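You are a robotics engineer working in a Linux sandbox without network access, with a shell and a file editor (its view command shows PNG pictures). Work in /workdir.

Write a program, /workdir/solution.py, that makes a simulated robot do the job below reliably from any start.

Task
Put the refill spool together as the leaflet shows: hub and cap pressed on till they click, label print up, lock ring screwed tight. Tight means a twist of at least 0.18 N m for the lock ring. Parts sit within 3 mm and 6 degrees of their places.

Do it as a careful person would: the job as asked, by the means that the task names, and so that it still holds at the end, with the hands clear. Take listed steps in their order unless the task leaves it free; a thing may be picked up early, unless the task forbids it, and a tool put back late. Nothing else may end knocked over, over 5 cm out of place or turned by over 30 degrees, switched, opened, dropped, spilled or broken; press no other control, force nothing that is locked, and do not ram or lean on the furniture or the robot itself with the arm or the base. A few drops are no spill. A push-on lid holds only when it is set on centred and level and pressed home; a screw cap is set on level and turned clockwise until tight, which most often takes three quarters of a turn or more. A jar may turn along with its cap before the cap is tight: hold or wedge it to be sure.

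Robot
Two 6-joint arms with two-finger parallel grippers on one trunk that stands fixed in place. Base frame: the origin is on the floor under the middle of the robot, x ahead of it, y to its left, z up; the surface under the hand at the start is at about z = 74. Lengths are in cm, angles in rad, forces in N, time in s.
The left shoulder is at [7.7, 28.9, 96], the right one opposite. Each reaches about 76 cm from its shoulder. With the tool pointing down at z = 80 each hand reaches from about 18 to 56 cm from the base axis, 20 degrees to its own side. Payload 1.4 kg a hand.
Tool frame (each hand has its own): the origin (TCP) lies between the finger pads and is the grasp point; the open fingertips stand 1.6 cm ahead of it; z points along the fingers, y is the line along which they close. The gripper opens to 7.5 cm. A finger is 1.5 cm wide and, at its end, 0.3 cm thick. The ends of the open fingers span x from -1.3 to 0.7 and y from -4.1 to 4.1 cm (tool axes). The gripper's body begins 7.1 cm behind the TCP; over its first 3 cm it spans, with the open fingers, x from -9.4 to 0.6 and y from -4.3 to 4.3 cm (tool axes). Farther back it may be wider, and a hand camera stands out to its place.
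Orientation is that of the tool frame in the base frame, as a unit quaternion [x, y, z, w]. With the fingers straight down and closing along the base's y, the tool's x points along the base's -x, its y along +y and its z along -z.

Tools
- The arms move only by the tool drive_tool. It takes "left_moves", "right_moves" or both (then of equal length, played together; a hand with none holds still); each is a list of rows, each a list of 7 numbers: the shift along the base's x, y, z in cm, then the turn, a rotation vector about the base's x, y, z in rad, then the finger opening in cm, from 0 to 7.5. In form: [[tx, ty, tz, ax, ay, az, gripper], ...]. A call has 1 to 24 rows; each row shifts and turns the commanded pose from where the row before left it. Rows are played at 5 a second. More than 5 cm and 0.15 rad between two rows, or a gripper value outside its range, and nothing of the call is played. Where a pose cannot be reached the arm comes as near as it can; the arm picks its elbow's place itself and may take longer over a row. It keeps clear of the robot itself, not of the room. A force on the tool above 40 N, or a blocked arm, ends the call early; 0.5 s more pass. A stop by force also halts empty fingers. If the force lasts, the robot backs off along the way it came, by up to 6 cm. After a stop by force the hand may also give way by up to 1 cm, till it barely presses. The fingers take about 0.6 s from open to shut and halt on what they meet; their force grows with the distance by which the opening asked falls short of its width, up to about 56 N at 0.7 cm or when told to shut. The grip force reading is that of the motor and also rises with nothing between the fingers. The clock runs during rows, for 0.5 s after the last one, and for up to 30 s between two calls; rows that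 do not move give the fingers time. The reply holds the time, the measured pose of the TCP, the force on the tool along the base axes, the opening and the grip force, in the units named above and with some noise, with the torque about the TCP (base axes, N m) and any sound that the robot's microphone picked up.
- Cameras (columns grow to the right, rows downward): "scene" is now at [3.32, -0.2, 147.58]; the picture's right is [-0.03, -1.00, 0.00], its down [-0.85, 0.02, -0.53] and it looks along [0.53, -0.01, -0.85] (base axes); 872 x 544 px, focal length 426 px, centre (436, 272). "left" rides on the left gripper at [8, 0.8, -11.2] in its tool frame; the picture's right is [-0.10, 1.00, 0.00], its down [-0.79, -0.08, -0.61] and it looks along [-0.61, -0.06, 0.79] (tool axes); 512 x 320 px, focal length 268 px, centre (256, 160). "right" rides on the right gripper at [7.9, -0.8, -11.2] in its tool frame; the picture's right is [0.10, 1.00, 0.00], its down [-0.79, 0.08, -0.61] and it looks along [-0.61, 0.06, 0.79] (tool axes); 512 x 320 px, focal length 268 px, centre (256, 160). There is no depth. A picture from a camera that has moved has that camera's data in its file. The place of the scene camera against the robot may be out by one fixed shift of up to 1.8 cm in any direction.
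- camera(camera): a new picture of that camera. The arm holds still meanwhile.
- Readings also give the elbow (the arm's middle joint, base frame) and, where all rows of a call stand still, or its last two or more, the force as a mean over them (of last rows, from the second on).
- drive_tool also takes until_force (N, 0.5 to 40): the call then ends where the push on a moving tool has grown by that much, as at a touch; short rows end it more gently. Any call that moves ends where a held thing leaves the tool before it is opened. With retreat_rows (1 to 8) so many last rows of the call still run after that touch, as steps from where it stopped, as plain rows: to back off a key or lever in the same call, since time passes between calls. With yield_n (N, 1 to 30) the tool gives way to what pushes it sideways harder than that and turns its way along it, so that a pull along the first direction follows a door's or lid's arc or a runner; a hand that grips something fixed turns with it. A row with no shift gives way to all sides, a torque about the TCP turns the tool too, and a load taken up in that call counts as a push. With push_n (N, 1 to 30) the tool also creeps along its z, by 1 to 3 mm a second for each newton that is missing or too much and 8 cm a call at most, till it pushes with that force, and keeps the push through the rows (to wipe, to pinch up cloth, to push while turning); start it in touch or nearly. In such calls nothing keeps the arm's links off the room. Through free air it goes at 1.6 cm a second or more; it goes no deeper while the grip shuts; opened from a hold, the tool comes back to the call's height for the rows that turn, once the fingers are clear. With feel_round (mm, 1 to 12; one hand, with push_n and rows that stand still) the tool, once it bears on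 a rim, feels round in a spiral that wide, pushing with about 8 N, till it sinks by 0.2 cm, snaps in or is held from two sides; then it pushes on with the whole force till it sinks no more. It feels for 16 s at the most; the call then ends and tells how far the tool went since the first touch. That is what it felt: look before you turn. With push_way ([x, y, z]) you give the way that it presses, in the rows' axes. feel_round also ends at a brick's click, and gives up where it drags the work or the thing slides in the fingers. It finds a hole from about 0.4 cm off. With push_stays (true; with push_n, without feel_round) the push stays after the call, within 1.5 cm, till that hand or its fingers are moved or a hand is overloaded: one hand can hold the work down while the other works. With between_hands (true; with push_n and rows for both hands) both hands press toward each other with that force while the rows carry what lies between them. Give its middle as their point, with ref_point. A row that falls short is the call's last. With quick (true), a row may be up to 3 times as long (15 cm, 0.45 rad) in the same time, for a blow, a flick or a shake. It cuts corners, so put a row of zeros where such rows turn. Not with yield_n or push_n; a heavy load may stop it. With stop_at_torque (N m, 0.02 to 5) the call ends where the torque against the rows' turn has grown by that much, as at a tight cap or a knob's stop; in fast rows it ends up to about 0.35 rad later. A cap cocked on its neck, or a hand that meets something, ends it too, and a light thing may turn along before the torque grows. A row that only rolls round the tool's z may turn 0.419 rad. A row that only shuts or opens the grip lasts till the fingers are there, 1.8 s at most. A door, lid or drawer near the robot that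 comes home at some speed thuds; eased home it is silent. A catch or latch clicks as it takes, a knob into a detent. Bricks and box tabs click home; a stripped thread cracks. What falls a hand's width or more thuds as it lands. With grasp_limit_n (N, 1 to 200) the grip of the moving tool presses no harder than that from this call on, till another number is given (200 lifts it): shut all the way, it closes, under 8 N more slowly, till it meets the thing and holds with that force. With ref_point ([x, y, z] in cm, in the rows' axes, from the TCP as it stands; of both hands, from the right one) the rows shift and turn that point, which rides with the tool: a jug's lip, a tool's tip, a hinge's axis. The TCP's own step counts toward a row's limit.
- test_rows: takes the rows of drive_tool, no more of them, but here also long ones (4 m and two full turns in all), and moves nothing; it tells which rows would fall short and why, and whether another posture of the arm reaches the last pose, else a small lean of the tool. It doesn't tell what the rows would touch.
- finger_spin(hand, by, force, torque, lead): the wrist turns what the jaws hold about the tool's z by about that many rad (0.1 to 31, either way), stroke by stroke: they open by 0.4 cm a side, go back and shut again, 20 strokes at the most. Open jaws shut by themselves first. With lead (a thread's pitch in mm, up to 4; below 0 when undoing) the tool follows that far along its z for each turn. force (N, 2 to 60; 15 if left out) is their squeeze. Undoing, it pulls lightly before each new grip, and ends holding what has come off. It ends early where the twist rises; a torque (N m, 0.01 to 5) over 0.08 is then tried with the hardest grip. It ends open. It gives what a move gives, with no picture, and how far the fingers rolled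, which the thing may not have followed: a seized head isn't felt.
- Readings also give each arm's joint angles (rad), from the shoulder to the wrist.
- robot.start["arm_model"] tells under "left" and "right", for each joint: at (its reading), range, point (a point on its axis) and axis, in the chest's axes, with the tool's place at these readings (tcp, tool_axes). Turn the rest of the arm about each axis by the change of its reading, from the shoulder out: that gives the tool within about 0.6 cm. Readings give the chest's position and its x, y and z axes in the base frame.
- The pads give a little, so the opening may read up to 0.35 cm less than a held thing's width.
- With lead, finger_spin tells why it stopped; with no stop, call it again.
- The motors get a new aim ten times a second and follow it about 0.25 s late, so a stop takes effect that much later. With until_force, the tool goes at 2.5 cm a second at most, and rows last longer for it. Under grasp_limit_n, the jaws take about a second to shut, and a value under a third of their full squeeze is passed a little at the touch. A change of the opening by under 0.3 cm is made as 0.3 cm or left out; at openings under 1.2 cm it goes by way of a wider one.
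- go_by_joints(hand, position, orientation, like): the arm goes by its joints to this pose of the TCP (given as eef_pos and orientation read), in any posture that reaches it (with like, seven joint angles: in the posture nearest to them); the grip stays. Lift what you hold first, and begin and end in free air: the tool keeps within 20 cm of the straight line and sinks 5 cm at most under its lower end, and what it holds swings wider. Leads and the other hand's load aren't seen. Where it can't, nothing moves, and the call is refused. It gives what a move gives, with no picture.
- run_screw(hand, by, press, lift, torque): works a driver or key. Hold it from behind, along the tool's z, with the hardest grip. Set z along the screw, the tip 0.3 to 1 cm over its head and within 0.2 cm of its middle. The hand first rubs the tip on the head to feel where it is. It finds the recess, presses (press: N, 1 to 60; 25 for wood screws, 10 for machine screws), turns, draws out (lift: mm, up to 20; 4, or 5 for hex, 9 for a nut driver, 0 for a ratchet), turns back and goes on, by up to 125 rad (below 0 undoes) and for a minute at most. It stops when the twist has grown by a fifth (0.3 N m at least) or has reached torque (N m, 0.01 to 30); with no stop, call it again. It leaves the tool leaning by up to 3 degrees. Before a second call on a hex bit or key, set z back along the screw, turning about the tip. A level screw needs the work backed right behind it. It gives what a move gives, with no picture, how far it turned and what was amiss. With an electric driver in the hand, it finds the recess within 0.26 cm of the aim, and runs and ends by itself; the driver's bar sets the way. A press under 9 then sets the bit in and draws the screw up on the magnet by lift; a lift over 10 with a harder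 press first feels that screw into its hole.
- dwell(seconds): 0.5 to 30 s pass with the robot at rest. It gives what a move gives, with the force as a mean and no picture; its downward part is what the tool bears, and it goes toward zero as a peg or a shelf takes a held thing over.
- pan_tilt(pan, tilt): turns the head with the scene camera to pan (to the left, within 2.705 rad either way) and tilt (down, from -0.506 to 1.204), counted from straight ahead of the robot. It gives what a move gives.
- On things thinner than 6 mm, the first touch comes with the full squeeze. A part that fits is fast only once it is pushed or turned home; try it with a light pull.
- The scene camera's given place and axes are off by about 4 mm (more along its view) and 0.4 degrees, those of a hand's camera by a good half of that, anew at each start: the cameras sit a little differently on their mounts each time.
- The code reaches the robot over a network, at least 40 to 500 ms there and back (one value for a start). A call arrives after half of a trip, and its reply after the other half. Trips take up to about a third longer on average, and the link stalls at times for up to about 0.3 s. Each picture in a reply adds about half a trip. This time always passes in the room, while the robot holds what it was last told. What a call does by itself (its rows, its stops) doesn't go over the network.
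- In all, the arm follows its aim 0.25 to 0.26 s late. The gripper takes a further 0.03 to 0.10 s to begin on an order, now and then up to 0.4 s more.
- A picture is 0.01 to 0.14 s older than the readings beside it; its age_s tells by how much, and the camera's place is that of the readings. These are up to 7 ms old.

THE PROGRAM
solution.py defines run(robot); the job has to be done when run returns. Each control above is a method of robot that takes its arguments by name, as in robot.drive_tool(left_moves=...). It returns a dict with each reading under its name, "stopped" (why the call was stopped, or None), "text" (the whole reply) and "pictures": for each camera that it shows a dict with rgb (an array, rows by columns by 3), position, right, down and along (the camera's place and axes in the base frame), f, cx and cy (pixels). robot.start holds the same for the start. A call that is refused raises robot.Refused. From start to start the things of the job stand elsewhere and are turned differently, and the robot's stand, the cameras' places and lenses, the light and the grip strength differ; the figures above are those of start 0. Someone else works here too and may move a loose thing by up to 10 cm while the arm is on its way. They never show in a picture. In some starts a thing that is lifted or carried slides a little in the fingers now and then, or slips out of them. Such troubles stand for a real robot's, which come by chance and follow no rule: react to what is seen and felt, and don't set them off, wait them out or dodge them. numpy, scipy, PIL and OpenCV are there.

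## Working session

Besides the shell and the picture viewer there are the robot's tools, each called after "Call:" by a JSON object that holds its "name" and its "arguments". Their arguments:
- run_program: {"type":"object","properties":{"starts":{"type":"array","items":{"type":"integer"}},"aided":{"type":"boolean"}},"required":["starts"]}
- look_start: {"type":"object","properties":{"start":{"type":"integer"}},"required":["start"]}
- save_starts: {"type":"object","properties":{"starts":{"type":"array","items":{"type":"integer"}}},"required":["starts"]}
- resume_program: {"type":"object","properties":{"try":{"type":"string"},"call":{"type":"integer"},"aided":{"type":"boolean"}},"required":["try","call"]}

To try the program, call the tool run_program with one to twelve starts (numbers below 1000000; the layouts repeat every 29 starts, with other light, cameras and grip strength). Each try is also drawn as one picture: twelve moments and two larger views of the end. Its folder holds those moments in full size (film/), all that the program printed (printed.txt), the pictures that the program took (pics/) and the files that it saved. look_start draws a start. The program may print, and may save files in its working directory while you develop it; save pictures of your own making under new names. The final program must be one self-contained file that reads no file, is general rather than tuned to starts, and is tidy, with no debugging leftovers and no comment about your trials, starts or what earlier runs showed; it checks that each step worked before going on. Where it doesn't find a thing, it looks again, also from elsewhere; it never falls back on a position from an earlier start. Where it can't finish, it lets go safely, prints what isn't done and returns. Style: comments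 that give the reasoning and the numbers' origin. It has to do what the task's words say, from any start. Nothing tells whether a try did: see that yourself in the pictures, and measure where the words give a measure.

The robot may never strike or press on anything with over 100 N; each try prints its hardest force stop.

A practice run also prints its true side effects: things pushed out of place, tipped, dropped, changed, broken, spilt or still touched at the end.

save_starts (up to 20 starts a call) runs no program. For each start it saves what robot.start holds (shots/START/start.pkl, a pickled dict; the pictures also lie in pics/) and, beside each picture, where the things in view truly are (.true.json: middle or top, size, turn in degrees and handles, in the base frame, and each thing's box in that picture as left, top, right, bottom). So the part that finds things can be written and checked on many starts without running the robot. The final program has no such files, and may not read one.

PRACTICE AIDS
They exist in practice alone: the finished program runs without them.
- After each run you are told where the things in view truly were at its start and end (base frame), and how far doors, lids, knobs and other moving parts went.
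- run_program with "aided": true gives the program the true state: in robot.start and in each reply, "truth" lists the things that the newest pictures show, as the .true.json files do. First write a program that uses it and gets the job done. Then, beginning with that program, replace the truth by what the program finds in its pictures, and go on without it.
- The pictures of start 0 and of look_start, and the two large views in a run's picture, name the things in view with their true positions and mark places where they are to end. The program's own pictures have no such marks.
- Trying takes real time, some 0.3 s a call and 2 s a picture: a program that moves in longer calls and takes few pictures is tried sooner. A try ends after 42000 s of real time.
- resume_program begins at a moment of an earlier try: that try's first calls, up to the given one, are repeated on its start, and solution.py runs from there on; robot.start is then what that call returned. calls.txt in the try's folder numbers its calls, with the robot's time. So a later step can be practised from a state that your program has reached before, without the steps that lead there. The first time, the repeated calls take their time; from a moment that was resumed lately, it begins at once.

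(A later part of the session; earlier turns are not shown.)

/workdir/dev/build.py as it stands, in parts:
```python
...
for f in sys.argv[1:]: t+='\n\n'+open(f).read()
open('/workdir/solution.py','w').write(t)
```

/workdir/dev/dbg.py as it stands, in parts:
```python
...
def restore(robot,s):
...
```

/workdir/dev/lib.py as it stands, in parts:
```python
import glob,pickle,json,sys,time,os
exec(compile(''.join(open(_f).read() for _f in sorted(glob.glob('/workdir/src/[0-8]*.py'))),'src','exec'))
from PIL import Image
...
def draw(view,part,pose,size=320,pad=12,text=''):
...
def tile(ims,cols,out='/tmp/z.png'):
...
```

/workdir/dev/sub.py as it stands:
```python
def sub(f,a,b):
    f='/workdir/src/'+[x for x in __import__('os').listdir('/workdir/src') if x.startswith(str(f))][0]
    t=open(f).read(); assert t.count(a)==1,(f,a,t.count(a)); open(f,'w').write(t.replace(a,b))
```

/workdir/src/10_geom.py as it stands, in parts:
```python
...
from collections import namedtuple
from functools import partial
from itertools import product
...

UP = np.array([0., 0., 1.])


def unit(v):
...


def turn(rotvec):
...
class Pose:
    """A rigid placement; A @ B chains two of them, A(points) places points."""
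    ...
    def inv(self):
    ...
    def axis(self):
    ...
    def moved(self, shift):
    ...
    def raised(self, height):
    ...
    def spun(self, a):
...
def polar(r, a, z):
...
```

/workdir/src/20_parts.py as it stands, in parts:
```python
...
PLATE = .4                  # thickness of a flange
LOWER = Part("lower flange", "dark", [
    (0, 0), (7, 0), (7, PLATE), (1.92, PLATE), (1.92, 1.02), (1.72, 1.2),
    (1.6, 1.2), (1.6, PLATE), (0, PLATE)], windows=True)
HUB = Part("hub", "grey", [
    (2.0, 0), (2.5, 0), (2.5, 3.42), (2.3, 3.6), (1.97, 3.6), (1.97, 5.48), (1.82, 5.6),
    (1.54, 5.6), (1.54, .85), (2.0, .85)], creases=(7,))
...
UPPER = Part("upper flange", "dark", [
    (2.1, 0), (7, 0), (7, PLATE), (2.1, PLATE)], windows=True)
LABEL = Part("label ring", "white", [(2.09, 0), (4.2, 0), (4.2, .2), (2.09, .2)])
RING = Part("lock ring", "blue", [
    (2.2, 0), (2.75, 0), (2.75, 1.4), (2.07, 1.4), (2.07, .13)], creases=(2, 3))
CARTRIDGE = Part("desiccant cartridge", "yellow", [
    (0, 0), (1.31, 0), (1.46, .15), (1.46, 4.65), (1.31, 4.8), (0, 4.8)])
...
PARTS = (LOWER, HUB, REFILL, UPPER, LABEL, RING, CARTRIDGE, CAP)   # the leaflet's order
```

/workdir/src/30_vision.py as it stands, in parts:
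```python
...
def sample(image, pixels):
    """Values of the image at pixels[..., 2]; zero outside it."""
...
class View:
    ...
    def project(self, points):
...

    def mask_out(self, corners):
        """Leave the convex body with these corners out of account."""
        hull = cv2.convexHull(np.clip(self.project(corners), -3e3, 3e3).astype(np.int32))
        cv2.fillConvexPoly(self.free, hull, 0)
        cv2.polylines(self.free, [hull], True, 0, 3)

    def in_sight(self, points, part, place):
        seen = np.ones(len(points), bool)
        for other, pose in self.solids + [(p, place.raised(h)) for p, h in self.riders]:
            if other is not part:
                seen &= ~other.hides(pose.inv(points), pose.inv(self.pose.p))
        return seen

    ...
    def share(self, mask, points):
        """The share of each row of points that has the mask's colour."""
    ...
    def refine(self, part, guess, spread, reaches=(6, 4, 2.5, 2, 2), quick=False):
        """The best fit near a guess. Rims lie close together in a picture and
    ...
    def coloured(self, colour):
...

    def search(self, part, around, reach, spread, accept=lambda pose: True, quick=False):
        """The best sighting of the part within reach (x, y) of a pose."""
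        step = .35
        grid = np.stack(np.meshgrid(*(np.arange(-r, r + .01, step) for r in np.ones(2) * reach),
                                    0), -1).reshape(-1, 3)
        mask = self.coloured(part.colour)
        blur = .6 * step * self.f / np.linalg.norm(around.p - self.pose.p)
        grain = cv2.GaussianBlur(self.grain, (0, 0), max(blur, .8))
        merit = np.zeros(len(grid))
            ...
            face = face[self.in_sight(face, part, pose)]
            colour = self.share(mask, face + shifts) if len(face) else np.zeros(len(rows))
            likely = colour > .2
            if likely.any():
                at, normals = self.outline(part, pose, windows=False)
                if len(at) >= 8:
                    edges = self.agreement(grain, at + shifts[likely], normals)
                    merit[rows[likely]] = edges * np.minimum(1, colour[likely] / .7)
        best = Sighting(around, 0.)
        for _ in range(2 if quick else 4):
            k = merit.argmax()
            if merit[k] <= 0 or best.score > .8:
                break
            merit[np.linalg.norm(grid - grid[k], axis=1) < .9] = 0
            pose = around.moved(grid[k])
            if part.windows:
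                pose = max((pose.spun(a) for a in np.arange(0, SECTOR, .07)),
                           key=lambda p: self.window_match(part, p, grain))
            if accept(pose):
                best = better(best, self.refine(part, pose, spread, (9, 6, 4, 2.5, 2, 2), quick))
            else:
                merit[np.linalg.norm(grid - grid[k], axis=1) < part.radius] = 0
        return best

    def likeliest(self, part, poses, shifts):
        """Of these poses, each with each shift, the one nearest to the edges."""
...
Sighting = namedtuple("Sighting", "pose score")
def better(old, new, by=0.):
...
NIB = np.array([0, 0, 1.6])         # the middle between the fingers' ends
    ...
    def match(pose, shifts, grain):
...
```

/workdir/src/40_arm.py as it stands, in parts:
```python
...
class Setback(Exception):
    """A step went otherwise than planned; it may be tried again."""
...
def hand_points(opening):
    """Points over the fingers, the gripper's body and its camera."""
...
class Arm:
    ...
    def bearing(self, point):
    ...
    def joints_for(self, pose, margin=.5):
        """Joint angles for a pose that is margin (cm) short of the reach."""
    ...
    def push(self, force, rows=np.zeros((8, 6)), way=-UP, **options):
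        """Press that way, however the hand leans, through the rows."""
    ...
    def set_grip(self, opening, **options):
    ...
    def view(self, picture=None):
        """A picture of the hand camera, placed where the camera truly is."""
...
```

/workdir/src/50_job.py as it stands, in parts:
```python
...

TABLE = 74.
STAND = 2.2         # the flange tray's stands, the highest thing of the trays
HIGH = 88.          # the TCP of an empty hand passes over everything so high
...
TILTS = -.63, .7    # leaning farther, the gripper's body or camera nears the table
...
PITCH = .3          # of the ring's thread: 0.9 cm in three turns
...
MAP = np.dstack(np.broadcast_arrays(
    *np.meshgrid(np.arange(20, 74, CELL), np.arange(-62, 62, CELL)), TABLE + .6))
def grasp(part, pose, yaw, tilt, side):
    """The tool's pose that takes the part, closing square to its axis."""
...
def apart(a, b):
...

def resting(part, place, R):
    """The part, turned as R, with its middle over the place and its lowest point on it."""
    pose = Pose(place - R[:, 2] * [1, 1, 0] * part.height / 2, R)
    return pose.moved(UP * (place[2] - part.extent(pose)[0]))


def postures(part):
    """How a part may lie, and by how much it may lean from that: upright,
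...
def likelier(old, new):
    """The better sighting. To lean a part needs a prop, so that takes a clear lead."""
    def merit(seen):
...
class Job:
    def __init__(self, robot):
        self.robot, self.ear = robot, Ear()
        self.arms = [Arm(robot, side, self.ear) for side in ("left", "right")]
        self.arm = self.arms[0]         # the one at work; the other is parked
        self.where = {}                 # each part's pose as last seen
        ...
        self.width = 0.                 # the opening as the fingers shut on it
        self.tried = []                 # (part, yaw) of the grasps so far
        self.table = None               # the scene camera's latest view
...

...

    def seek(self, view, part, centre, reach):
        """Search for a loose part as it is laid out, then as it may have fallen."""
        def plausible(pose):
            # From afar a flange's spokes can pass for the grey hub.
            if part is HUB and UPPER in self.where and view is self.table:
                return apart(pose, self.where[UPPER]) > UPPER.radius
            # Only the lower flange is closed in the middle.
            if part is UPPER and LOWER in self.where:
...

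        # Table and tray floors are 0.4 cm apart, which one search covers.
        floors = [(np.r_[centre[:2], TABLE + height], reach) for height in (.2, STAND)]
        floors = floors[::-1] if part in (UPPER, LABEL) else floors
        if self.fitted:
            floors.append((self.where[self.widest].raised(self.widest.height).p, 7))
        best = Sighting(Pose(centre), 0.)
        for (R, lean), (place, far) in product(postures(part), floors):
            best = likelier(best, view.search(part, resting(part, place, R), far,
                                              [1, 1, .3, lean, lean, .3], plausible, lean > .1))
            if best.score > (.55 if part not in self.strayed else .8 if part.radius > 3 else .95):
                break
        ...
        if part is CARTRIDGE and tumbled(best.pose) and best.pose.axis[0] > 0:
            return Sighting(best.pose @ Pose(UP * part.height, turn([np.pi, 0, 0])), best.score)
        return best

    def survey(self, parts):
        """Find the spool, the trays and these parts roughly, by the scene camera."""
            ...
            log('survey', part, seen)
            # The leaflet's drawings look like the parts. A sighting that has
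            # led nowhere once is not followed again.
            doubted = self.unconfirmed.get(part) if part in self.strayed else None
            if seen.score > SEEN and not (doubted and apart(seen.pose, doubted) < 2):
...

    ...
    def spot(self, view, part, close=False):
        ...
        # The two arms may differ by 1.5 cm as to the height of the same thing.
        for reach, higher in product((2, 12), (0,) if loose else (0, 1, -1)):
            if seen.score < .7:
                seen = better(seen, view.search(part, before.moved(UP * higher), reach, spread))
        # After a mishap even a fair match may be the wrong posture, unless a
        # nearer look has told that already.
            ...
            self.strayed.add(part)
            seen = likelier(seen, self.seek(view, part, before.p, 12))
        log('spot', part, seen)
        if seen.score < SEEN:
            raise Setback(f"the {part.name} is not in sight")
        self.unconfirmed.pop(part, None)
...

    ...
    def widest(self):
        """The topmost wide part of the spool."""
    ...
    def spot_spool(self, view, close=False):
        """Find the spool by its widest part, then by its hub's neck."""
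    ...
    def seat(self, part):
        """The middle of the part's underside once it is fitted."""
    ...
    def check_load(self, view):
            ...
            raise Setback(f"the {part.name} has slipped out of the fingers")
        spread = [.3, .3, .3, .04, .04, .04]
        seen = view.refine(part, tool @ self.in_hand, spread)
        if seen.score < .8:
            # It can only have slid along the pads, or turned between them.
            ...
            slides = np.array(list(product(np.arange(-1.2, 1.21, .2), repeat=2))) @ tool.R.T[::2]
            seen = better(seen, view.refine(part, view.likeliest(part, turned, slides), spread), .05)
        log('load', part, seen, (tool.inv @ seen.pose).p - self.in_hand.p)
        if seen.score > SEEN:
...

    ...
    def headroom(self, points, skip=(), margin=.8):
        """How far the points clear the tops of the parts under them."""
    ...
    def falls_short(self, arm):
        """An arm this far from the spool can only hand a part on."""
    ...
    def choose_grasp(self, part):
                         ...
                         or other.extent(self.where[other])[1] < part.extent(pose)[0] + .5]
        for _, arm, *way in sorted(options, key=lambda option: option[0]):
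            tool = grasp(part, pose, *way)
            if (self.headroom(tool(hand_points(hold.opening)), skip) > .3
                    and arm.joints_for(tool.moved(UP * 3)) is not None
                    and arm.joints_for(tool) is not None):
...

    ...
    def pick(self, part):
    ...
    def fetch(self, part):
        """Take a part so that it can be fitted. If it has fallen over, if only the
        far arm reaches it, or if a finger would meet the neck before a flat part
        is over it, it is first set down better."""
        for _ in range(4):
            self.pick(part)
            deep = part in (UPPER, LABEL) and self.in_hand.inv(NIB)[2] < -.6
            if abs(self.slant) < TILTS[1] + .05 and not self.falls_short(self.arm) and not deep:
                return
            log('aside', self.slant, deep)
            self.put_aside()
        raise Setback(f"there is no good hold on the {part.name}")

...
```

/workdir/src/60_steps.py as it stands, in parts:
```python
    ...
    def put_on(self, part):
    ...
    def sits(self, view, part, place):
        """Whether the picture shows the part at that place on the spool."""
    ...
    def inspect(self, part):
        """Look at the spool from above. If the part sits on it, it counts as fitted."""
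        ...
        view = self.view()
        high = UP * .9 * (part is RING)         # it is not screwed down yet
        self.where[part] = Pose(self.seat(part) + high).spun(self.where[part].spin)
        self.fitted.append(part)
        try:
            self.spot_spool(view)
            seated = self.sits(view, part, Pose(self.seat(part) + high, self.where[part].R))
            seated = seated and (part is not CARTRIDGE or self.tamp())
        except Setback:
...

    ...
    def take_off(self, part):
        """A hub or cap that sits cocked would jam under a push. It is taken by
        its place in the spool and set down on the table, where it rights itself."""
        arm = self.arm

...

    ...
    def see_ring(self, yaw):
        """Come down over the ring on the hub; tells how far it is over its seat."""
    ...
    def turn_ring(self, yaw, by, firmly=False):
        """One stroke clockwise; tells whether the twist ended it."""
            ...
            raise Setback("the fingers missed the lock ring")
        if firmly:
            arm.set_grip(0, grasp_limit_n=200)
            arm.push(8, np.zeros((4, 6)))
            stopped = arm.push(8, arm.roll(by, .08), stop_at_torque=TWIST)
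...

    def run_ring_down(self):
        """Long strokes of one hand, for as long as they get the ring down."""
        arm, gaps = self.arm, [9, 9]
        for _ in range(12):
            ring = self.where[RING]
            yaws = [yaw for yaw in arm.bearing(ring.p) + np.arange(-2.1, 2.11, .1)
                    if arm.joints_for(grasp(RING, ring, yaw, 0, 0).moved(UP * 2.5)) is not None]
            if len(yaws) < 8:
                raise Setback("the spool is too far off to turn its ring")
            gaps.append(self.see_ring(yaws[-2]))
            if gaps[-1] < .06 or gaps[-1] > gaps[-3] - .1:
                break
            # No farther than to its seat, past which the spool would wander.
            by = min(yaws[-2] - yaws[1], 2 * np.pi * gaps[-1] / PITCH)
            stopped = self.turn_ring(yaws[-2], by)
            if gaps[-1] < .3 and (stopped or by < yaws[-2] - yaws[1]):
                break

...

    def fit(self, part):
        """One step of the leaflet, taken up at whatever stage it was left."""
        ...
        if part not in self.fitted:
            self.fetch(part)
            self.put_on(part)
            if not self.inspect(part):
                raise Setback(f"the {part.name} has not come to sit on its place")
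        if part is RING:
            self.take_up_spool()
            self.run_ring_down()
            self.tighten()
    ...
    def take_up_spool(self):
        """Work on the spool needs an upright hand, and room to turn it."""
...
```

```bash
cd /workdir; cp -r src /tmp/src_bak7; cat > /tmp/p.py <<'E'
exec(open('dev/sub.py').read())
# leaflet
sub(30,'''    def in_sight(self, points, part, place):''','''    def mask_leaflet(self):
        """Its drawings look like the parts. It stands behind the trays, and is the
        one patch there that is paler than the table and wider (61 px) than the label."""
        _, sat, val = np.moveaxis(self.hsv, -1, 0)
        wood = self.coloured("wood") > 0
        pale = np.uint8((sat < .55 * np.median(sat[wood])) & (val > .7 * np.median(val[wood])))
        for operation, size in ((cv2.MORPH_OPEN, 3), (cv2.MORPH_CLOSE, 9)):
            pale = cv2.morphologyEx(pale, operation, np.ones((size, size)))
        outlines, _ = cv2.findContours(pale, cv2.RETR_EXTERNAL, cv2.CHAIN_APPROX_SIMPLE)
        cv2.drawContours(pale, outlines, -1, 1, cv2.FILLED)
        pale[int(self.project(np.array([50, 0, TABLE]))[1]):] = 0
        self.free[cv2.morphologyEx(pale, cv2.MORPH_OPEN, np.ones((61, 61))) > 0] = 0

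    def in_sight(self, points, part, place):''')
sub(10,'''UP = np.array([0., 0., 1.])
''','''UP = np.array([0., 0., 1.])
TABLE = 74.         # the height of its top
''')
sub(50,'''TABLE = 74.
''','')
sub(50,'''        if self.fitted:
            self.spot_spool(view)
        for part in parts:''','''        view.mask_leaflet()
        # A part that has fallen on the spool may hide it; the hand cameras look again.
        if self.fitted:
            with suppress(Setback):
                self.spot_spool(view)
        for part in parts:''')
sub(10,'''from functools''','''from contextlib import suppress
from functools''')
sub(50,'''            # The leaflet's drawings look like the parts. A sighting that has
            # led nowhere once is not followed again.
''','''            # A sighting that has led nowhere once is not followed again.
''')
sub(50,'''        for reach, higher in product((2, 12), (0,) if loose else (0, 1, -1)):
''','''        reaches = (2, 12, 30) if view is self.table else (2, 12)
        for reach, higher in product(reaches, (0,) if loose else (0, 1, -1)):
''')
# edge-on flat parts
sub(50,'''        def plausible(pose):
''','''        def plausible(pose):
            # Edge on, a flat part would pass for a tray's rim.
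            if part.radius > 3 * part.height and not view.faces(pose, 1.1):
                return False
''')
sub(30,'''    def mask_out(self, corners):''','''    def faces(self, pose, within):
        """Whether the line of sight is within this angle of the pose's axis."""
        return abs(unit(pose.p - self.pose.p) @ pose.axis) > np.cos(within)

    def mask_out(self, corners):''')
# cartridge end on
sub(50,'''        spread = [.3, .3, .3, .04, .04, .04]
        seen = view.refine(part, tool @ self.in_hand, spread)
''','''
        def end_on(pose):       # seen so, the cartridge does not show how it leans
            return part is CARTRIDGE and view.faces(pose, .33)
        if end_on(tool @ self.in_hand):
            return
        spread = [.3, .3, .3, .04, .04, .04]
        seen = view.refine(part, tool @ self.in_hand, spread)
''')
sub(50,'''            seen = better(seen, view.refine(part, view.likeliest(part, turned, slides), spread), .05)
''','''            other = view.refine(part, view.likeliest(part, turned, slides), spread)
            seen = seen if end_on(other.pose) else better(seen, other, .05)
''')
sub(50,'''        """Take a part so that it can be fitted. If it has fallen over, if only the
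        far arm reaches it, or if a finger would meet the neck before a flat part
        is over it, it is first set down better."""
        for _ in range(4):
            self.pick(part)
            deep = part in (UPPER, LABEL) and self.in_hand.inv(NIB)[2] < -.6
            if abs(self.slant) < TILTS[1] + .05 and not self.falls_short(self.arm) and not deep:
                return
''','''        """Take a part so that it can be fitted. If it has fallen over, if only the
        far arm reaches it, if a finger would meet the neck before a flat part is over
        it, or if the camera sees the cartridge end on, it is first set down better."""
        least = -.1 if part is CARTRIDGE else -TILTS[1] - .05
        for _ in range(4):
            self.pick(part)
            deep = part in (UPPER, LABEL) and self.in_hand.inv(NIB)[2] < -.6
            if least < self.slant < TILTS[1] + .05 and not self.falls_short(self.arm) and not deep:
                return
''')
# wide berth
sub(50,'''        for _, arm, *way in sorted(options, key=lambda option: option[0]):
            tool = grasp(part, pose, *way)
            if (self.headroom(tool(hand_points(hold.opening)), skip) > .3
                    and arm.joints_for''','''        # A touch would lever the spool's loose parts up, so it is given a wide berth if it can be.
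        loose = [other for other in self.where if other not in self.fitted]
        options.sort(key=lambda option: option[0])
        for berth, (_, arm, *way) in product((2.5, .8), options):
            tool = grasp(part, pose, *way)
            points = tool(hand_points(hold.opening))
            if (min(self.headroom(points, skip), self.headroom(points, skip + loose, berth)) > .3
                    and arm.joints_for''')
# ring upside down
sub(50,'''def resting(part, place, R):''','''def upended(part, pose):
    return pose @ Pose(UP * part.height, turn([np.pi, 0, 0]))


def resting(part, place, R):''')
sub(50,'''            return Sighting(best.pose @ Pose(UP * part.height, turn([np.pi, 0, 0])), best.score)
''','''            return Sighting(upended(part, best.pose), best.score)
''')
sub(50,'''            seen = likelier(seen, self.seek(view, part, before.p, 12))
''','''            seen = likelier(seen, self.seek(view, part, before.p, 12))
            if part is RING and seen.pose.axis @ before.axis < 0:       # its two ends look alike
                seen = Sighting(upended(part, seen.pose), seen.score)
''')
sub(50,'''        self.tried = []  ''','''        self.threaded = False           # whether the ring has been turned on the hub
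        self.tried = []  ''')
sub(60,'''        high = UP * .9 * (part is RING)         # it is not screwed down yet
        self.where[part] = Pose(self.seat(part) + high).spun(self.where[part].spin)
        self.fitted.append(part)
        try:
            self.spot_spool(view)
            seated = self.sits(view, part, Pose(self.seat(part) + high, self.where[part].R))
''','''        gaps = (.9, 0) if part is RING else (0,)        # it is not screwed down yet
        self.where[part] = Pose(self.seat(part) + UP * gaps[0]).spun(self.where[part].spin)
        self.fitted.append(part)
        try:
            self.spot_spool(view)
            seated = any(self.sits(view, part, Pose(self.seat(part) + UP * gap, self.where[part].R))
                         for gap in gaps)
''')
sub(60,'''        """A hub or cap that sits cocked would jam under a push. It is taken by
        its place in the spool and set down on the table, where it rights itself."""
''','''        """Take a part by its place in the spool and set it down on the table. A hub
        or cap that sat cocked, and would have jammed under a push, rights itself there."""
''')
sub(60,'''    def run_ring_down(self):
        """Long strokes of one hand, for as long as they get the ring down."""
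''','''    def right_ring(self):
        """Upside down, as it may land after a fall, the ring slips past the thread's
        start. Then it is taken off, turned over and put on again."""
        for _ in range(3):
            self.take_up_spool()
            if self.threaded or self.see_ring(self.arm.bearing(self.seat(RING))) > .35:
                return
            self.take_off(RING)
            self.where[RING] = upended(RING, self.where[RING])
            self.mount(RING)
        raise Setback("the lock ring does not take the thread")

    def run_ring_down(self):
        """Long strokes of one hand, for as long as they get the ring down."""
''')
sub(60,'''        if firmly:
            arm.set_grip(0, grasp_limit_n=200)
''','''        self.threaded = True
        if firmly:
            arm.set_grip(0, grasp_limit_n=200)
''')
sub(60,'''            self.fetch(part)
            self.put_on(part)
            if not self.inspect(part):
                raise Setback(f"the {part.name} has not come to sit on its place")
        if part is RING:
            self.take_up_spool()
''','''            self.mount(part)
        if part is RING:
            self.right_ring()
''')
sub(60,'''    def fit(self, part):''','''    def mount(self, part):
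        self.fetch(part)
        self.put_on(part)
        if not self.inspect(part):
            raise Setback(f"the {part.name} has not come to sit on its place")

    def fit(self, part):''')
E
python3 /tmp/p.py; cat > /tmp/t.py <<'E'
exec(open('/workdir/dev/lib.py').read())
np.set_printoptions(precision=2)
def log(*a): pass
def scene(run,k):
    f=sorted(glob.glob(f'runs/{run}/pics/*scene.png'),key=lambda s:int(os.path.basename(s).split('_')[0]))[k]; j=json.load(open(f[:-4]+'.json'))
    return f,j
f,j=scene('038_start53',3); print(j)
E
python3 /tmp/t.py
```

```text
{'position': [4.25, -0.86, 148.68], 'right': [-0.097, -0.9953, 0.0], 'down': [-0.7662, 0.0747, -0.6382], 'along': [0.6352, -0.0619, -0.7699], 'f': 338.3, 'cx': 436.0, 'cy': 272.0, 'age_s': 0.027}
```

```bash
cd /workdir; cat > /tmp/p.py <<'E'
exec(open('dev/sub.py').read())
sub(60,'''    def right_ring(self):''','''    def ring_stroke(self):
        """The hand's yaws at the start and at the end of its longest stroke."""
        arm, ring = self.arm, self.where[RING]
        yaws = [yaw for yaw in arm.bearing(ring.p) + np.arange(-2.1, 2.11, .1)
                if arm.joints_for(grasp(RING, ring, yaw, 0, 0).moved(UP * 2.5)) is not None]
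        if len(yaws) < 8:
            raise Setback("the spool is too far off to turn its ring")
        return yaws[-2], yaws[1]

    def right_ring(self):''')
sub(60,'''self.see_ring(self.arm.bearing(self.seat(RING))) > .35''','''self.see_ring(self.ring_stroke()[0]) > .35''')
sub(60,'''        arm, gaps = self.arm, [9, 9]
        for _ in range(12):
            ring = self.where[RING]
            yaws = [yaw for yaw in arm.bearing(ring.p) + np.arange(-2.1, 2.11, .1)
                    if arm.joints_for(grasp(RING, ring, yaw, 0, 0).moved(UP * 2.5)) is not None]
            if len(yaws) < 8:
                raise Setback("the spool is too far off to turn its ring")
            gaps.append(self.see_ring(yaws[-2]))
''','''        gaps = [9, 9]
        for _ in range(12):
            start, end = self.ring_stroke()
            gaps.append(self.see_ring(start))
''')
sub(60,'''            by = min(yaws[-2] - yaws[1], 2 * np.pi * gaps[-1] / PITCH)
            stopped = self.turn_ring(yaws[-2], by)
            if gaps[-1] < .3 and (stopped or by < yaws[-2] - yaws[1]):
''','''            by = min(start - end, 2 * np.pi * gaps[-1] / PITCH)
            stopped = self.turn_ring(start, by)
            if gaps[-1] < .3 and (stopped or by < start - end):
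''')
E
python3 /tmp/p.py; cat > dev/resurvey.py <<'E'
"""python3 dev/resurvey.py RUN snap PARTINDEX k : redo the survey on the k-th scene picture of a run"""
exec(open('/workdir/dev/lib.py').read()); exec(open('/workdir/dev/dbg.py').read())
def log(tag,*a): print(tag,*[x.name if isinstance(x,Part) else f'{x.score:.2f} {x.pose.p} {x.pose.axis}' if isinstance(x,Sighting) else x for x in a])
run=sys.argv[1]; part=PARTS[int(sys.argv[2])]
f=sorted(glob.glob(f'runs/{run}/pics/*scene.png'),key=lambda s:int(os.path.basename(s).split('_')[0]))[int(sys.argv[3])]
pic=json.load(open(f[:-4]+'.json')); pic['rgb']=np.array(Image.open(f).convert('RGB'))
snap=sorted(glob.glob(f'runs/{run}/snap*.pkl'),key=lambda s:int(s.split('snap')[1][:-4]))[int(sys.argv[2])]
class Rb:
    start=pickle.load(open(snap,'rb'))['start']; Refused=ValueError
    def camera(s,camera): return {'pictures':{'scene':pic}}
job=restore(Rb(),snap); job.park=lambda a:0; job.strayed.add(part)
t=time.time(); job.survey([part]); print(time.time()-t,'s')
E
python3 dev/resurvey.py 038_start53 1 3; python3 dev/resurvey.py 038_start50 3 -1;  python3 dev/resurvey.py 038_start29 2 -1; python3 dev/resurvey.py 038_start43 6 -1
```

```text
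spot lower flange 0.91 [30.81 11.37 73.44] [-0. -0.  1.]
survey hub 0.82 [ 70.8  -16.85  78.7 ] [-1.  0.  0.]
54.48233366012573 s
spot refill 0.95 [32.74  4.56 74.15] [-0.01 -0.    1.  ]
survey upper flange 0.67 [46.4  -5.44 74.21] [-0.   -0.02  1.  ]
35.83020877838135 s
spot lower flange 0.74 [ 56.25 -21.44  74.65] [-0.01 -0.    1.  ]
survey refill 0.84 [33.59 -0.32 73.89] [ 0.   -0.01  1.  ]
10.511241912841797 s
spot upper flange 0.78 [35.54 23.05 77.68] [ 0. -0.  1.]
survey desiccant cartridge 0.69 [37.67 23.5  79.42] [-0.95  0.32  0.07]
33.76850700378418 s
```

```bash
cd /workdir; cat > /tmp/t.py <<'E'
exec(open('/workdir/dev/resurvey.py').read().replace('job.survey([part])','job.survey([])'))
v=job.table
s=job.seek(v,HUB,np.array([26,33,74.]),4); print(s.score,s.pose.p,s.pose.axis)
s2=job.seek(v,HUB,np.array([70,-15,74.]),5); print(s2.score,s2.pose.p,s2.pose.axis)
tile([draw(v,HUB,s.pose,400,20),draw(v,HUB,s2.pose,400,30)],2)
E
python3 /tmp/t.py 038_start53 1 3
```

```text
spot lower flange 0.91 [30.81 11.37 73.44] [-0. -0.  1.]
0.15527129173278809 s
0.7319696274615528 [27.75 34.01 76.48] [-0.94 -0.32  0.07]
0.7837012976237056 [ 72.7  -17.55  76.7 ] [-1.  0.  0.]
```

View /tmp/z.png

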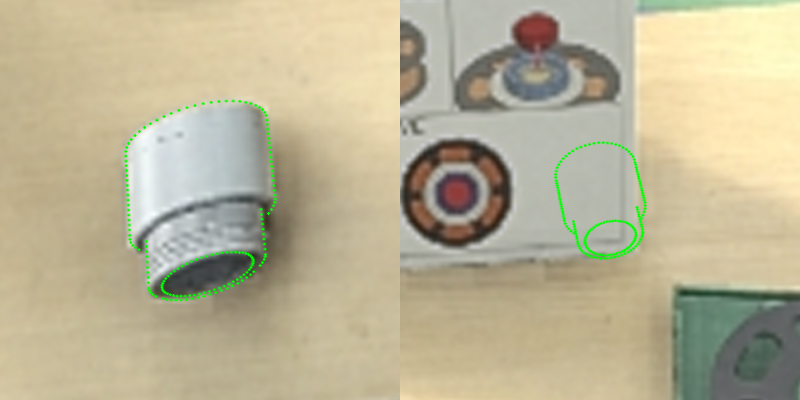

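```bash
cd /workdir; cat > /tmp/p.py <<'E'
exec(open('dev/sub.py').read())
sub(30,'''        pale[int(self.project(np.array([50, 0, TABLE]))[1]):] = 0
        self.free[cv2.morphologyEx(pale, cv2.MORPH_OPEN, np.ones((61, 61))) > 0] = 0
''','''        pale[int(self.project(np.array([50, 0, TABLE]))[1]):] = 0
        self.free[cv2.dilate(cv2.erode(pale, np.ones((61, 61))), np.ones((71, 71))) > 0] = 0
''')
t=open('src/50_job.py').read()
a=t.index('    def seek(self'); b=t.index('        # Table and tray floors are')
t=t[:a]+'''    def plausible(self, view, part, pose):
        """Rules out what is easily taken for the part."""
        def clear_of(other, distance):
            return other not in self.where or apart(pose, self.where[other]) > distance
        if view is self.table:
            if sample(view.free, view.project(pose.raised(part.height / 2).p[None, None])) < .5:
                return False
            # From afar a flange's spokes can pass for the grey hub.
            if part is HUB:
                return clear_of(UPPER, UPPER.radius)
        if part in self.fitted:
            return part is not LOWER or clear_of(UPPER, 3.5)
        # Edge on, a flat part passes for a tray's rim.
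        if part.radius > 3 * part.height and not view.faces(pose, 1.1):
            return False
        if part is UPPER and LOWER in self.where:
            return clear_of(LOWER, 3.5) or pose.p[2] > TABLE + 3
        # Only the lower flange is closed in the middle.
        middle = pose(polar(.8, np.arange(8.), PLATE))[None]
        return not part.windows or (view.share(view.coloured("dark"), middle)[0] > .5) == (part is LOWER)

    def seek(self, view, part, centre, reach):
        """Search for a loose part as it is laid out, then as it may have fallen."""
        plausible = partial(self.plausible, view, part)
'''+t[b:]
open('src/50_job.py','w').write(t)
sub(50,'''                seen = better(seen, view.search(part, before.moved(UP * higher), reach, spread))
''','''                accept = partial(self.plausible, view, part) if reach > 2 else None
                seen = better(seen, view.search(part, before.moved(UP * higher), reach, spread, accept))
''')
sub(30,'''accept=lambda pose: True, quick=False):''','''accept=None, quick=False):''')
sub(30,'''            if accept(pose):''','''            if not accept or accept(pose):''')
E
python3 /tmp/p.py; (python3 dev/resurvey.py 038_start53 1 3; python3 dev/resurvey.py 038_start50 3 -1) & (python3 dev/resurvey.py 038_start29 2 -1; python3 dev/resurvey.py 038_start43 6 -1) > /tmp/o2; wait; cat /tmp/o2
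```

```text
spot lower flange 0.91 [30.81 11.37 73.44] [-0. -0.  1.]
survey hub 0.62 [29.26 10.38 76.23] [ 0.46 -0.51  0.73]
52.765902519226074 s
spot refill 0.95 [32.74  4.56 74.15] [-0.01 -0.    1.  ]
survey upper flange 0.67 [46.4  -5.44 74.21] [-0.   -0.02  1.  ]
35.191564083099365 s
spot lower flange 0.36 [33.68 -0.41 74.36] [-0.01  0.    1.  ]
survey refill 0.95 [33.58 -0.32 73.93] [ 0.01 -0.    1.  ]
14.54332971572876 s
spot upper flange 0.78 [35.54 23.05 77.68] [ 0. -0.  1.]
survey desiccant cartridge 0.69 [37.67 23.5  79.42] [-0.95  0.32  0.07]
35.18707847595215 s
```

```bash
cd /workdir; cat > dev/surveys.py <<'E'
import glob,re,sys,numpy as np
for d in sorted(glob.glob(f'/workdir/runs/{sys.argv[1]}*')):
    try: L=open(d+'/debug.txt').read().split('\n')
    except: continue
    for l in L:
        m=re.match(r' *(\d+) . survey (.*?) true \[(.*?)\] t(\d+) s([\d.]+) \[(.*?)\] lean\[(.*?)\]',l)
        if m:
            t=np.array(m[3].split(),float); p=np.array(m[6].split(),float); e=np.linalg.norm((t-p)[:2])
            if e>5.2 or float(m[5])<.55: print(d[-11:],m[1],m[2],t,'t'+m[4],'s'+m[5],p)
E
python3 dev/surveys.py 03 | awk '!s[$1 $3]++' | cut -c1-120
```

```text
030_start16 95 hub [28.2 33.9 74. ] t0 s0.75 [27.5  -4.05 77.3 ]
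038_start34 303 upper  [42.4 -9.5 73.6] t9 s0.93 [58.93 32.72 80.42]
038_start50 278 upper  [45.3 -6.4 74.2] t6 s0.88 [49.03 50.39 80.59]
038_start53 129 hub [25.8 32.7 73.6] t91 s0.69 [71.84 -9.21 75.09]
```

```bash
cd /workdir; cat > /tmp/p.py <<'E'
exec(open('dev/sub.py').read())
sub(30,'''        best = Sighting(around, 0.)
        for _ in range(2 if quick else 4):
            k = merit.argmax()
            if merit[k] <= 0 or best.score > .8:
                break
''','''        best, fits_left = Sighting(around, 0.), 2 if quick else 4
        for _ in range(20):
            k = merit.argmax()
            if merit[k] <= 0 or best.score > .8 or not fits_left:
                break
''')
sub(30,'''                best = better(best, self.refine(part, pose, spread, (9, 6, 4, 2.5, 2, 2), quick))
''','''                best = better(best, self.refine(part, pose, spread, (9, 6, 4, 2.5, 2, 2), quick))
                fits_left -= 1
''')
sub(50,'''    def plausible(self, view, part, pose):''','''    def plausible(self, view, part, pose, on_spool=False):''')
sub(50,'''                return clear_of(UPPER, UPPER.radius)
''','''                return clear_of(UPPER, UPPER.radius) and (on_spool or clear_of(LOWER, LOWER.radius))
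''')
sub(50,'''        plausible = partial(self.plausible, view, part)
        # Table and tray floors are 0.4 cm apart, which one search covers.
        floors = [(np.r_[centre[:2], TABLE + height], reach) for height in (.2, STAND)]
''','''        # Table and tray floors are 0.4 cm apart, which one search covers.
        floors = [(np.r_[centre[:2], TABLE + height], reach, False) for height in (.2, STAND)]
''')
sub(50,'''raised(self.widest.height).p, 7))''','''raised(self.widest.height).p, 7, True))''')
sub(50,'''        for (R, lean), (place, far) in product(postures(part), floors):
''','''        for (R, lean), (place, far, on_spool) in product(postures(part), floors):
            accept = partial(self.plausible, view, part, on_spool=on_spool)
''')
sub(50,'''lean, lean, .3], plausible, lean > .1))''','''lean, lean, .3], accept, lean > .1))''')
E
python3 /tmp/p.py; python3 dev/resurvey.py 038_start53 1 3 & python3 dev/resurvey.py 030_start16 1 2 >/tmp/o2 2>&1; wait; cat /tmp/o2
cat > /tmp/t.py <<'E'
exec(open('/workdir/dev/lib.py').read()); exec(open('/workdir/dev/dbg.py').read())
res=[]
def log(tag,*a): res.append(a)
for d in sorted(glob.glob('runs/03[478]_start*'))[int(sys.argv[1])::2]:
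    f=sorted(glob.glob(f'{d}/pics/*scene.png'),key=lambda s:int(os.path.basename(s).split('_')[0]))[1]
    pic=json.load(open(f[:-4]+'.json')); pic['rgb']=np.array(Image.open(f).convert('RGB'))
    snap=sorted(glob.glob(f'{d}/snap*.pkl'))[0]
    class Rb:
        start=pickle.load(open(snap,'rb'))['start']; Refused=ValueError
        def camera(s,camera): return {'pictures':{'scene':pic}}
    job=Job(Rb()); job.park=lambda a:0; res.clear(); t=time.time(); job.survey(PARTS)
    T=[l for l in open(d+'/debug.txt') if ' survey ' in l][:8]
    out=[]
    for (p,s),l in zip(res,T):
        old=np.array(re.search(r's[\d.]+ \[(.*?)\]',l)[1].split(),float); os_=float(re.search(r' s([\d.]+) \[',l)[1])
        if np.linalg.norm(old-s.pose.p)>.3 or abs(os_-s.score)>.05: out.append((p.name,os_,round(s.score,2),old,s.pose.p))
    print(d[5:],round(time.time()-t),out)
E
python3 /tmp/t.py 0 > /tmp/o1 & python3 /tmp/t.py 1 >/tmp/o2; wait; cat /tmp/o1 /tmp/o2 | tr '\n' ';'
```

```text
spot lower flange 0.91 [30.81 11.37 73.44] [-0. -0.  1.]
survey hub 0.62 [29.26 10.38 76.23] [ 0.46 -0.51  0.73]
55.93474888801575 s
spot lower flange 0.90 [33.35  8.88 73.93] [-0. -0.  1.]
survey hub 0.72 [27.26 33.37 73.99] [0.   0.01 1.  ]
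58.31619668006897 s
034_start20 7 [];034_start22 7 [];034_start24 7 [];034_start26 7 [];034_start28 7 [];037_start11 7 [];037_start15 7 [];037_start17 7 [];037_start26 7 [];037_start4 8 [];037_start9 7 [];038_start31 6 [];038_start34 6 [];038_start36 7 [];038_start42 6 [];038_start48 7 [];038_start53 8 [];034_start21 7 [];034_start23 7 [];034_start25 6 [];034_start27 8 [];037_start1 7 [];037_start12 7 [];037_start16 7 [];037_start18 6 [];037_start27 8 [];037_start8 6 [];038_start29 7 [];038_start32 7 [];038_start35 6 [];038_start39 7 [];038_start43 6 [];038_start50 6 [];
```

```bash
cd /workdir; cat > /tmp/t.py <<'E'
exec(open('/workdir/dev/resurvey.py').read().replace('job.survey([part])','job.survey([])'))
v=job.table; np.set_printoptions(precision=1)
_r=v.refine
def r(*a):
    s=_r(*a); print('  ',a[1].p,a[1].axis,'->',round(s.score,2),s.pose.p); return s
v.refine=r
for R,lean in postures(HUB):
    if R[0,2]<-.8:
        v.search(HUB,resting(HUB,np.r_[MAP.mean((0,1))[:2],74.2],R),(26,60),[1,1,.3,lean,lean,.3],partial(job.plausible,v,HUB),True)
E
python3 /tmp/t.py 038_start53 1 3
```

```text
spot lower flange 0.91 [30.81 11.37 73.44] [-0. -0.  1.]
0.16254973411560059 s
   [ 44.2 -39.6  76.7] [-0.9  0.5  0. ] -> 0.37 [ 43.9 -40.1  76.6]
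   [ 44.5 -38.5  76.7] [-0.9  0.5  0. ] -> 0.44 [ 44.6 -37.7  76.8]
   [ 44.6 -38.9  76.7] [-1.  0.  0.] -> 0.5 [ 44.3 -38.7  76.6]
   [ 44.6 -37.1  76.7] [-1.  0.  0.] -> 0.51 [ 44.1 -36.8  76.8]
   [ 44.2 -37.8  76.7] [-0.9 -0.5  0. ] -> 0.41 [ 44.  -37.8  76.6]
   [ 43.1 -36.4  76.7] [-0.9 -0.5  0. ] -> 0.42 [ 42.9 -36.3  76.7]
```

```bash
cd /workdir; cat > /tmp/p.py <<'E'
exec(open('dev/sub.py').read())
sub(50,'''        def clear_of(other, distance):
            return other not in self.where or apart(pose, self.where[other]) > distance
        if view is self.table:
            if sample(view.free, view.project(pose.raised(part.height / 2).p[None, None])) < .5:
                return False
            # From afar a flange's spokes can pass for the grey hub.
            if part is HUB:
                return clear_of(UPPER, UPPER.radius) and (on_spool or clear_of(LOWER, LOWER.radius))
''','''        middle = pose.raised(part.height / 2)

        def clear_of(other, distance):
            return other not in self.where or apart(middle, self.where[other]) > distance
        if view is self.table:
            if sample(view.free, view.project(middle.p[None, None])) < .5:
                return False
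            # From afar the flanges and the label can pass for the grey hub.
            if part is HUB:
                others = (UPPER, LABEL) if on_spool else (UPPER, LABEL, LOWER)
                return all(clear_of(other, other.radius + 1) for other in others)
''')
sub(50,'''        middle = pose(polar(.8, np.arange(8.), PLATE))[None]
        return not part.windows or (view.share(view.coloured("dark"), middle)[0] > .5) == (part is LOWER)
''','''        dark = view.share(view.coloured("dark"), pose(polar(.8, np.arange(8.), PLATE))[None])[0]
        return not part.windows or (dark > .5) == (part is LOWER)
''')
E
python3 /tmp/p.py; python3 dev/resurvey.py 038_start53 1 3 & python3 dev/resurvey.py 030_start16 1 2 >/tmp/o2 2>&1; wait; cat /tmp/o2
cat > dev/final.py <<'E'
"""python3 dev/final.py: the hand-in program, src without its log lines"""
import glob,re
t=''.join(open(f).read() for f in sorted(glob.glob('/workdir/src/[0-8]*.py')))
t=re.sub(r'(?m)^ *log\(.*\n','',t); assert 'log(' not in t
open('/workdir/solution.py','w').write(t); compile(t,'s','exec')
E
cat > src/00_head.py <<'E'
"""Puts the refill spool together in the leaflet's order: lower flange, hub,
refill, upper flange, label ring, lock ring, desiccant cartridge, cap.

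The scene camera tells roughly where the parts are. As the arms' readings are
millimetres and degrees off, every grasp and every fit is aimed by a hand
camera, which sees the load and the spool in one picture. Each step is checked
(by sight, by the click, by touch or by the twist) and tried again if need be.

Lengths are in cm, angles in rad and forces in N, in the robot's base frame.
"""
E
python3 dev/final.py; python3 -m pyflakes solution.py 2>&1 | head
```

```text
spot lower flange 0.91 [30.81 11.37 73.44] [-0. -0.  1.]
survey hub 0.73 [27.76 34.01 76.48] [-0.94 -0.32  0.07]
51.72249102592468 s
spot lower flange 0.90 [33.35  8.88 73.93] [-0. -0.  1.]
survey hub 0.72 [27.26 33.37 73.99] [0.   0.01 1.  ]
54.00101113319397 s
python3.13: No module named pyflakes
```

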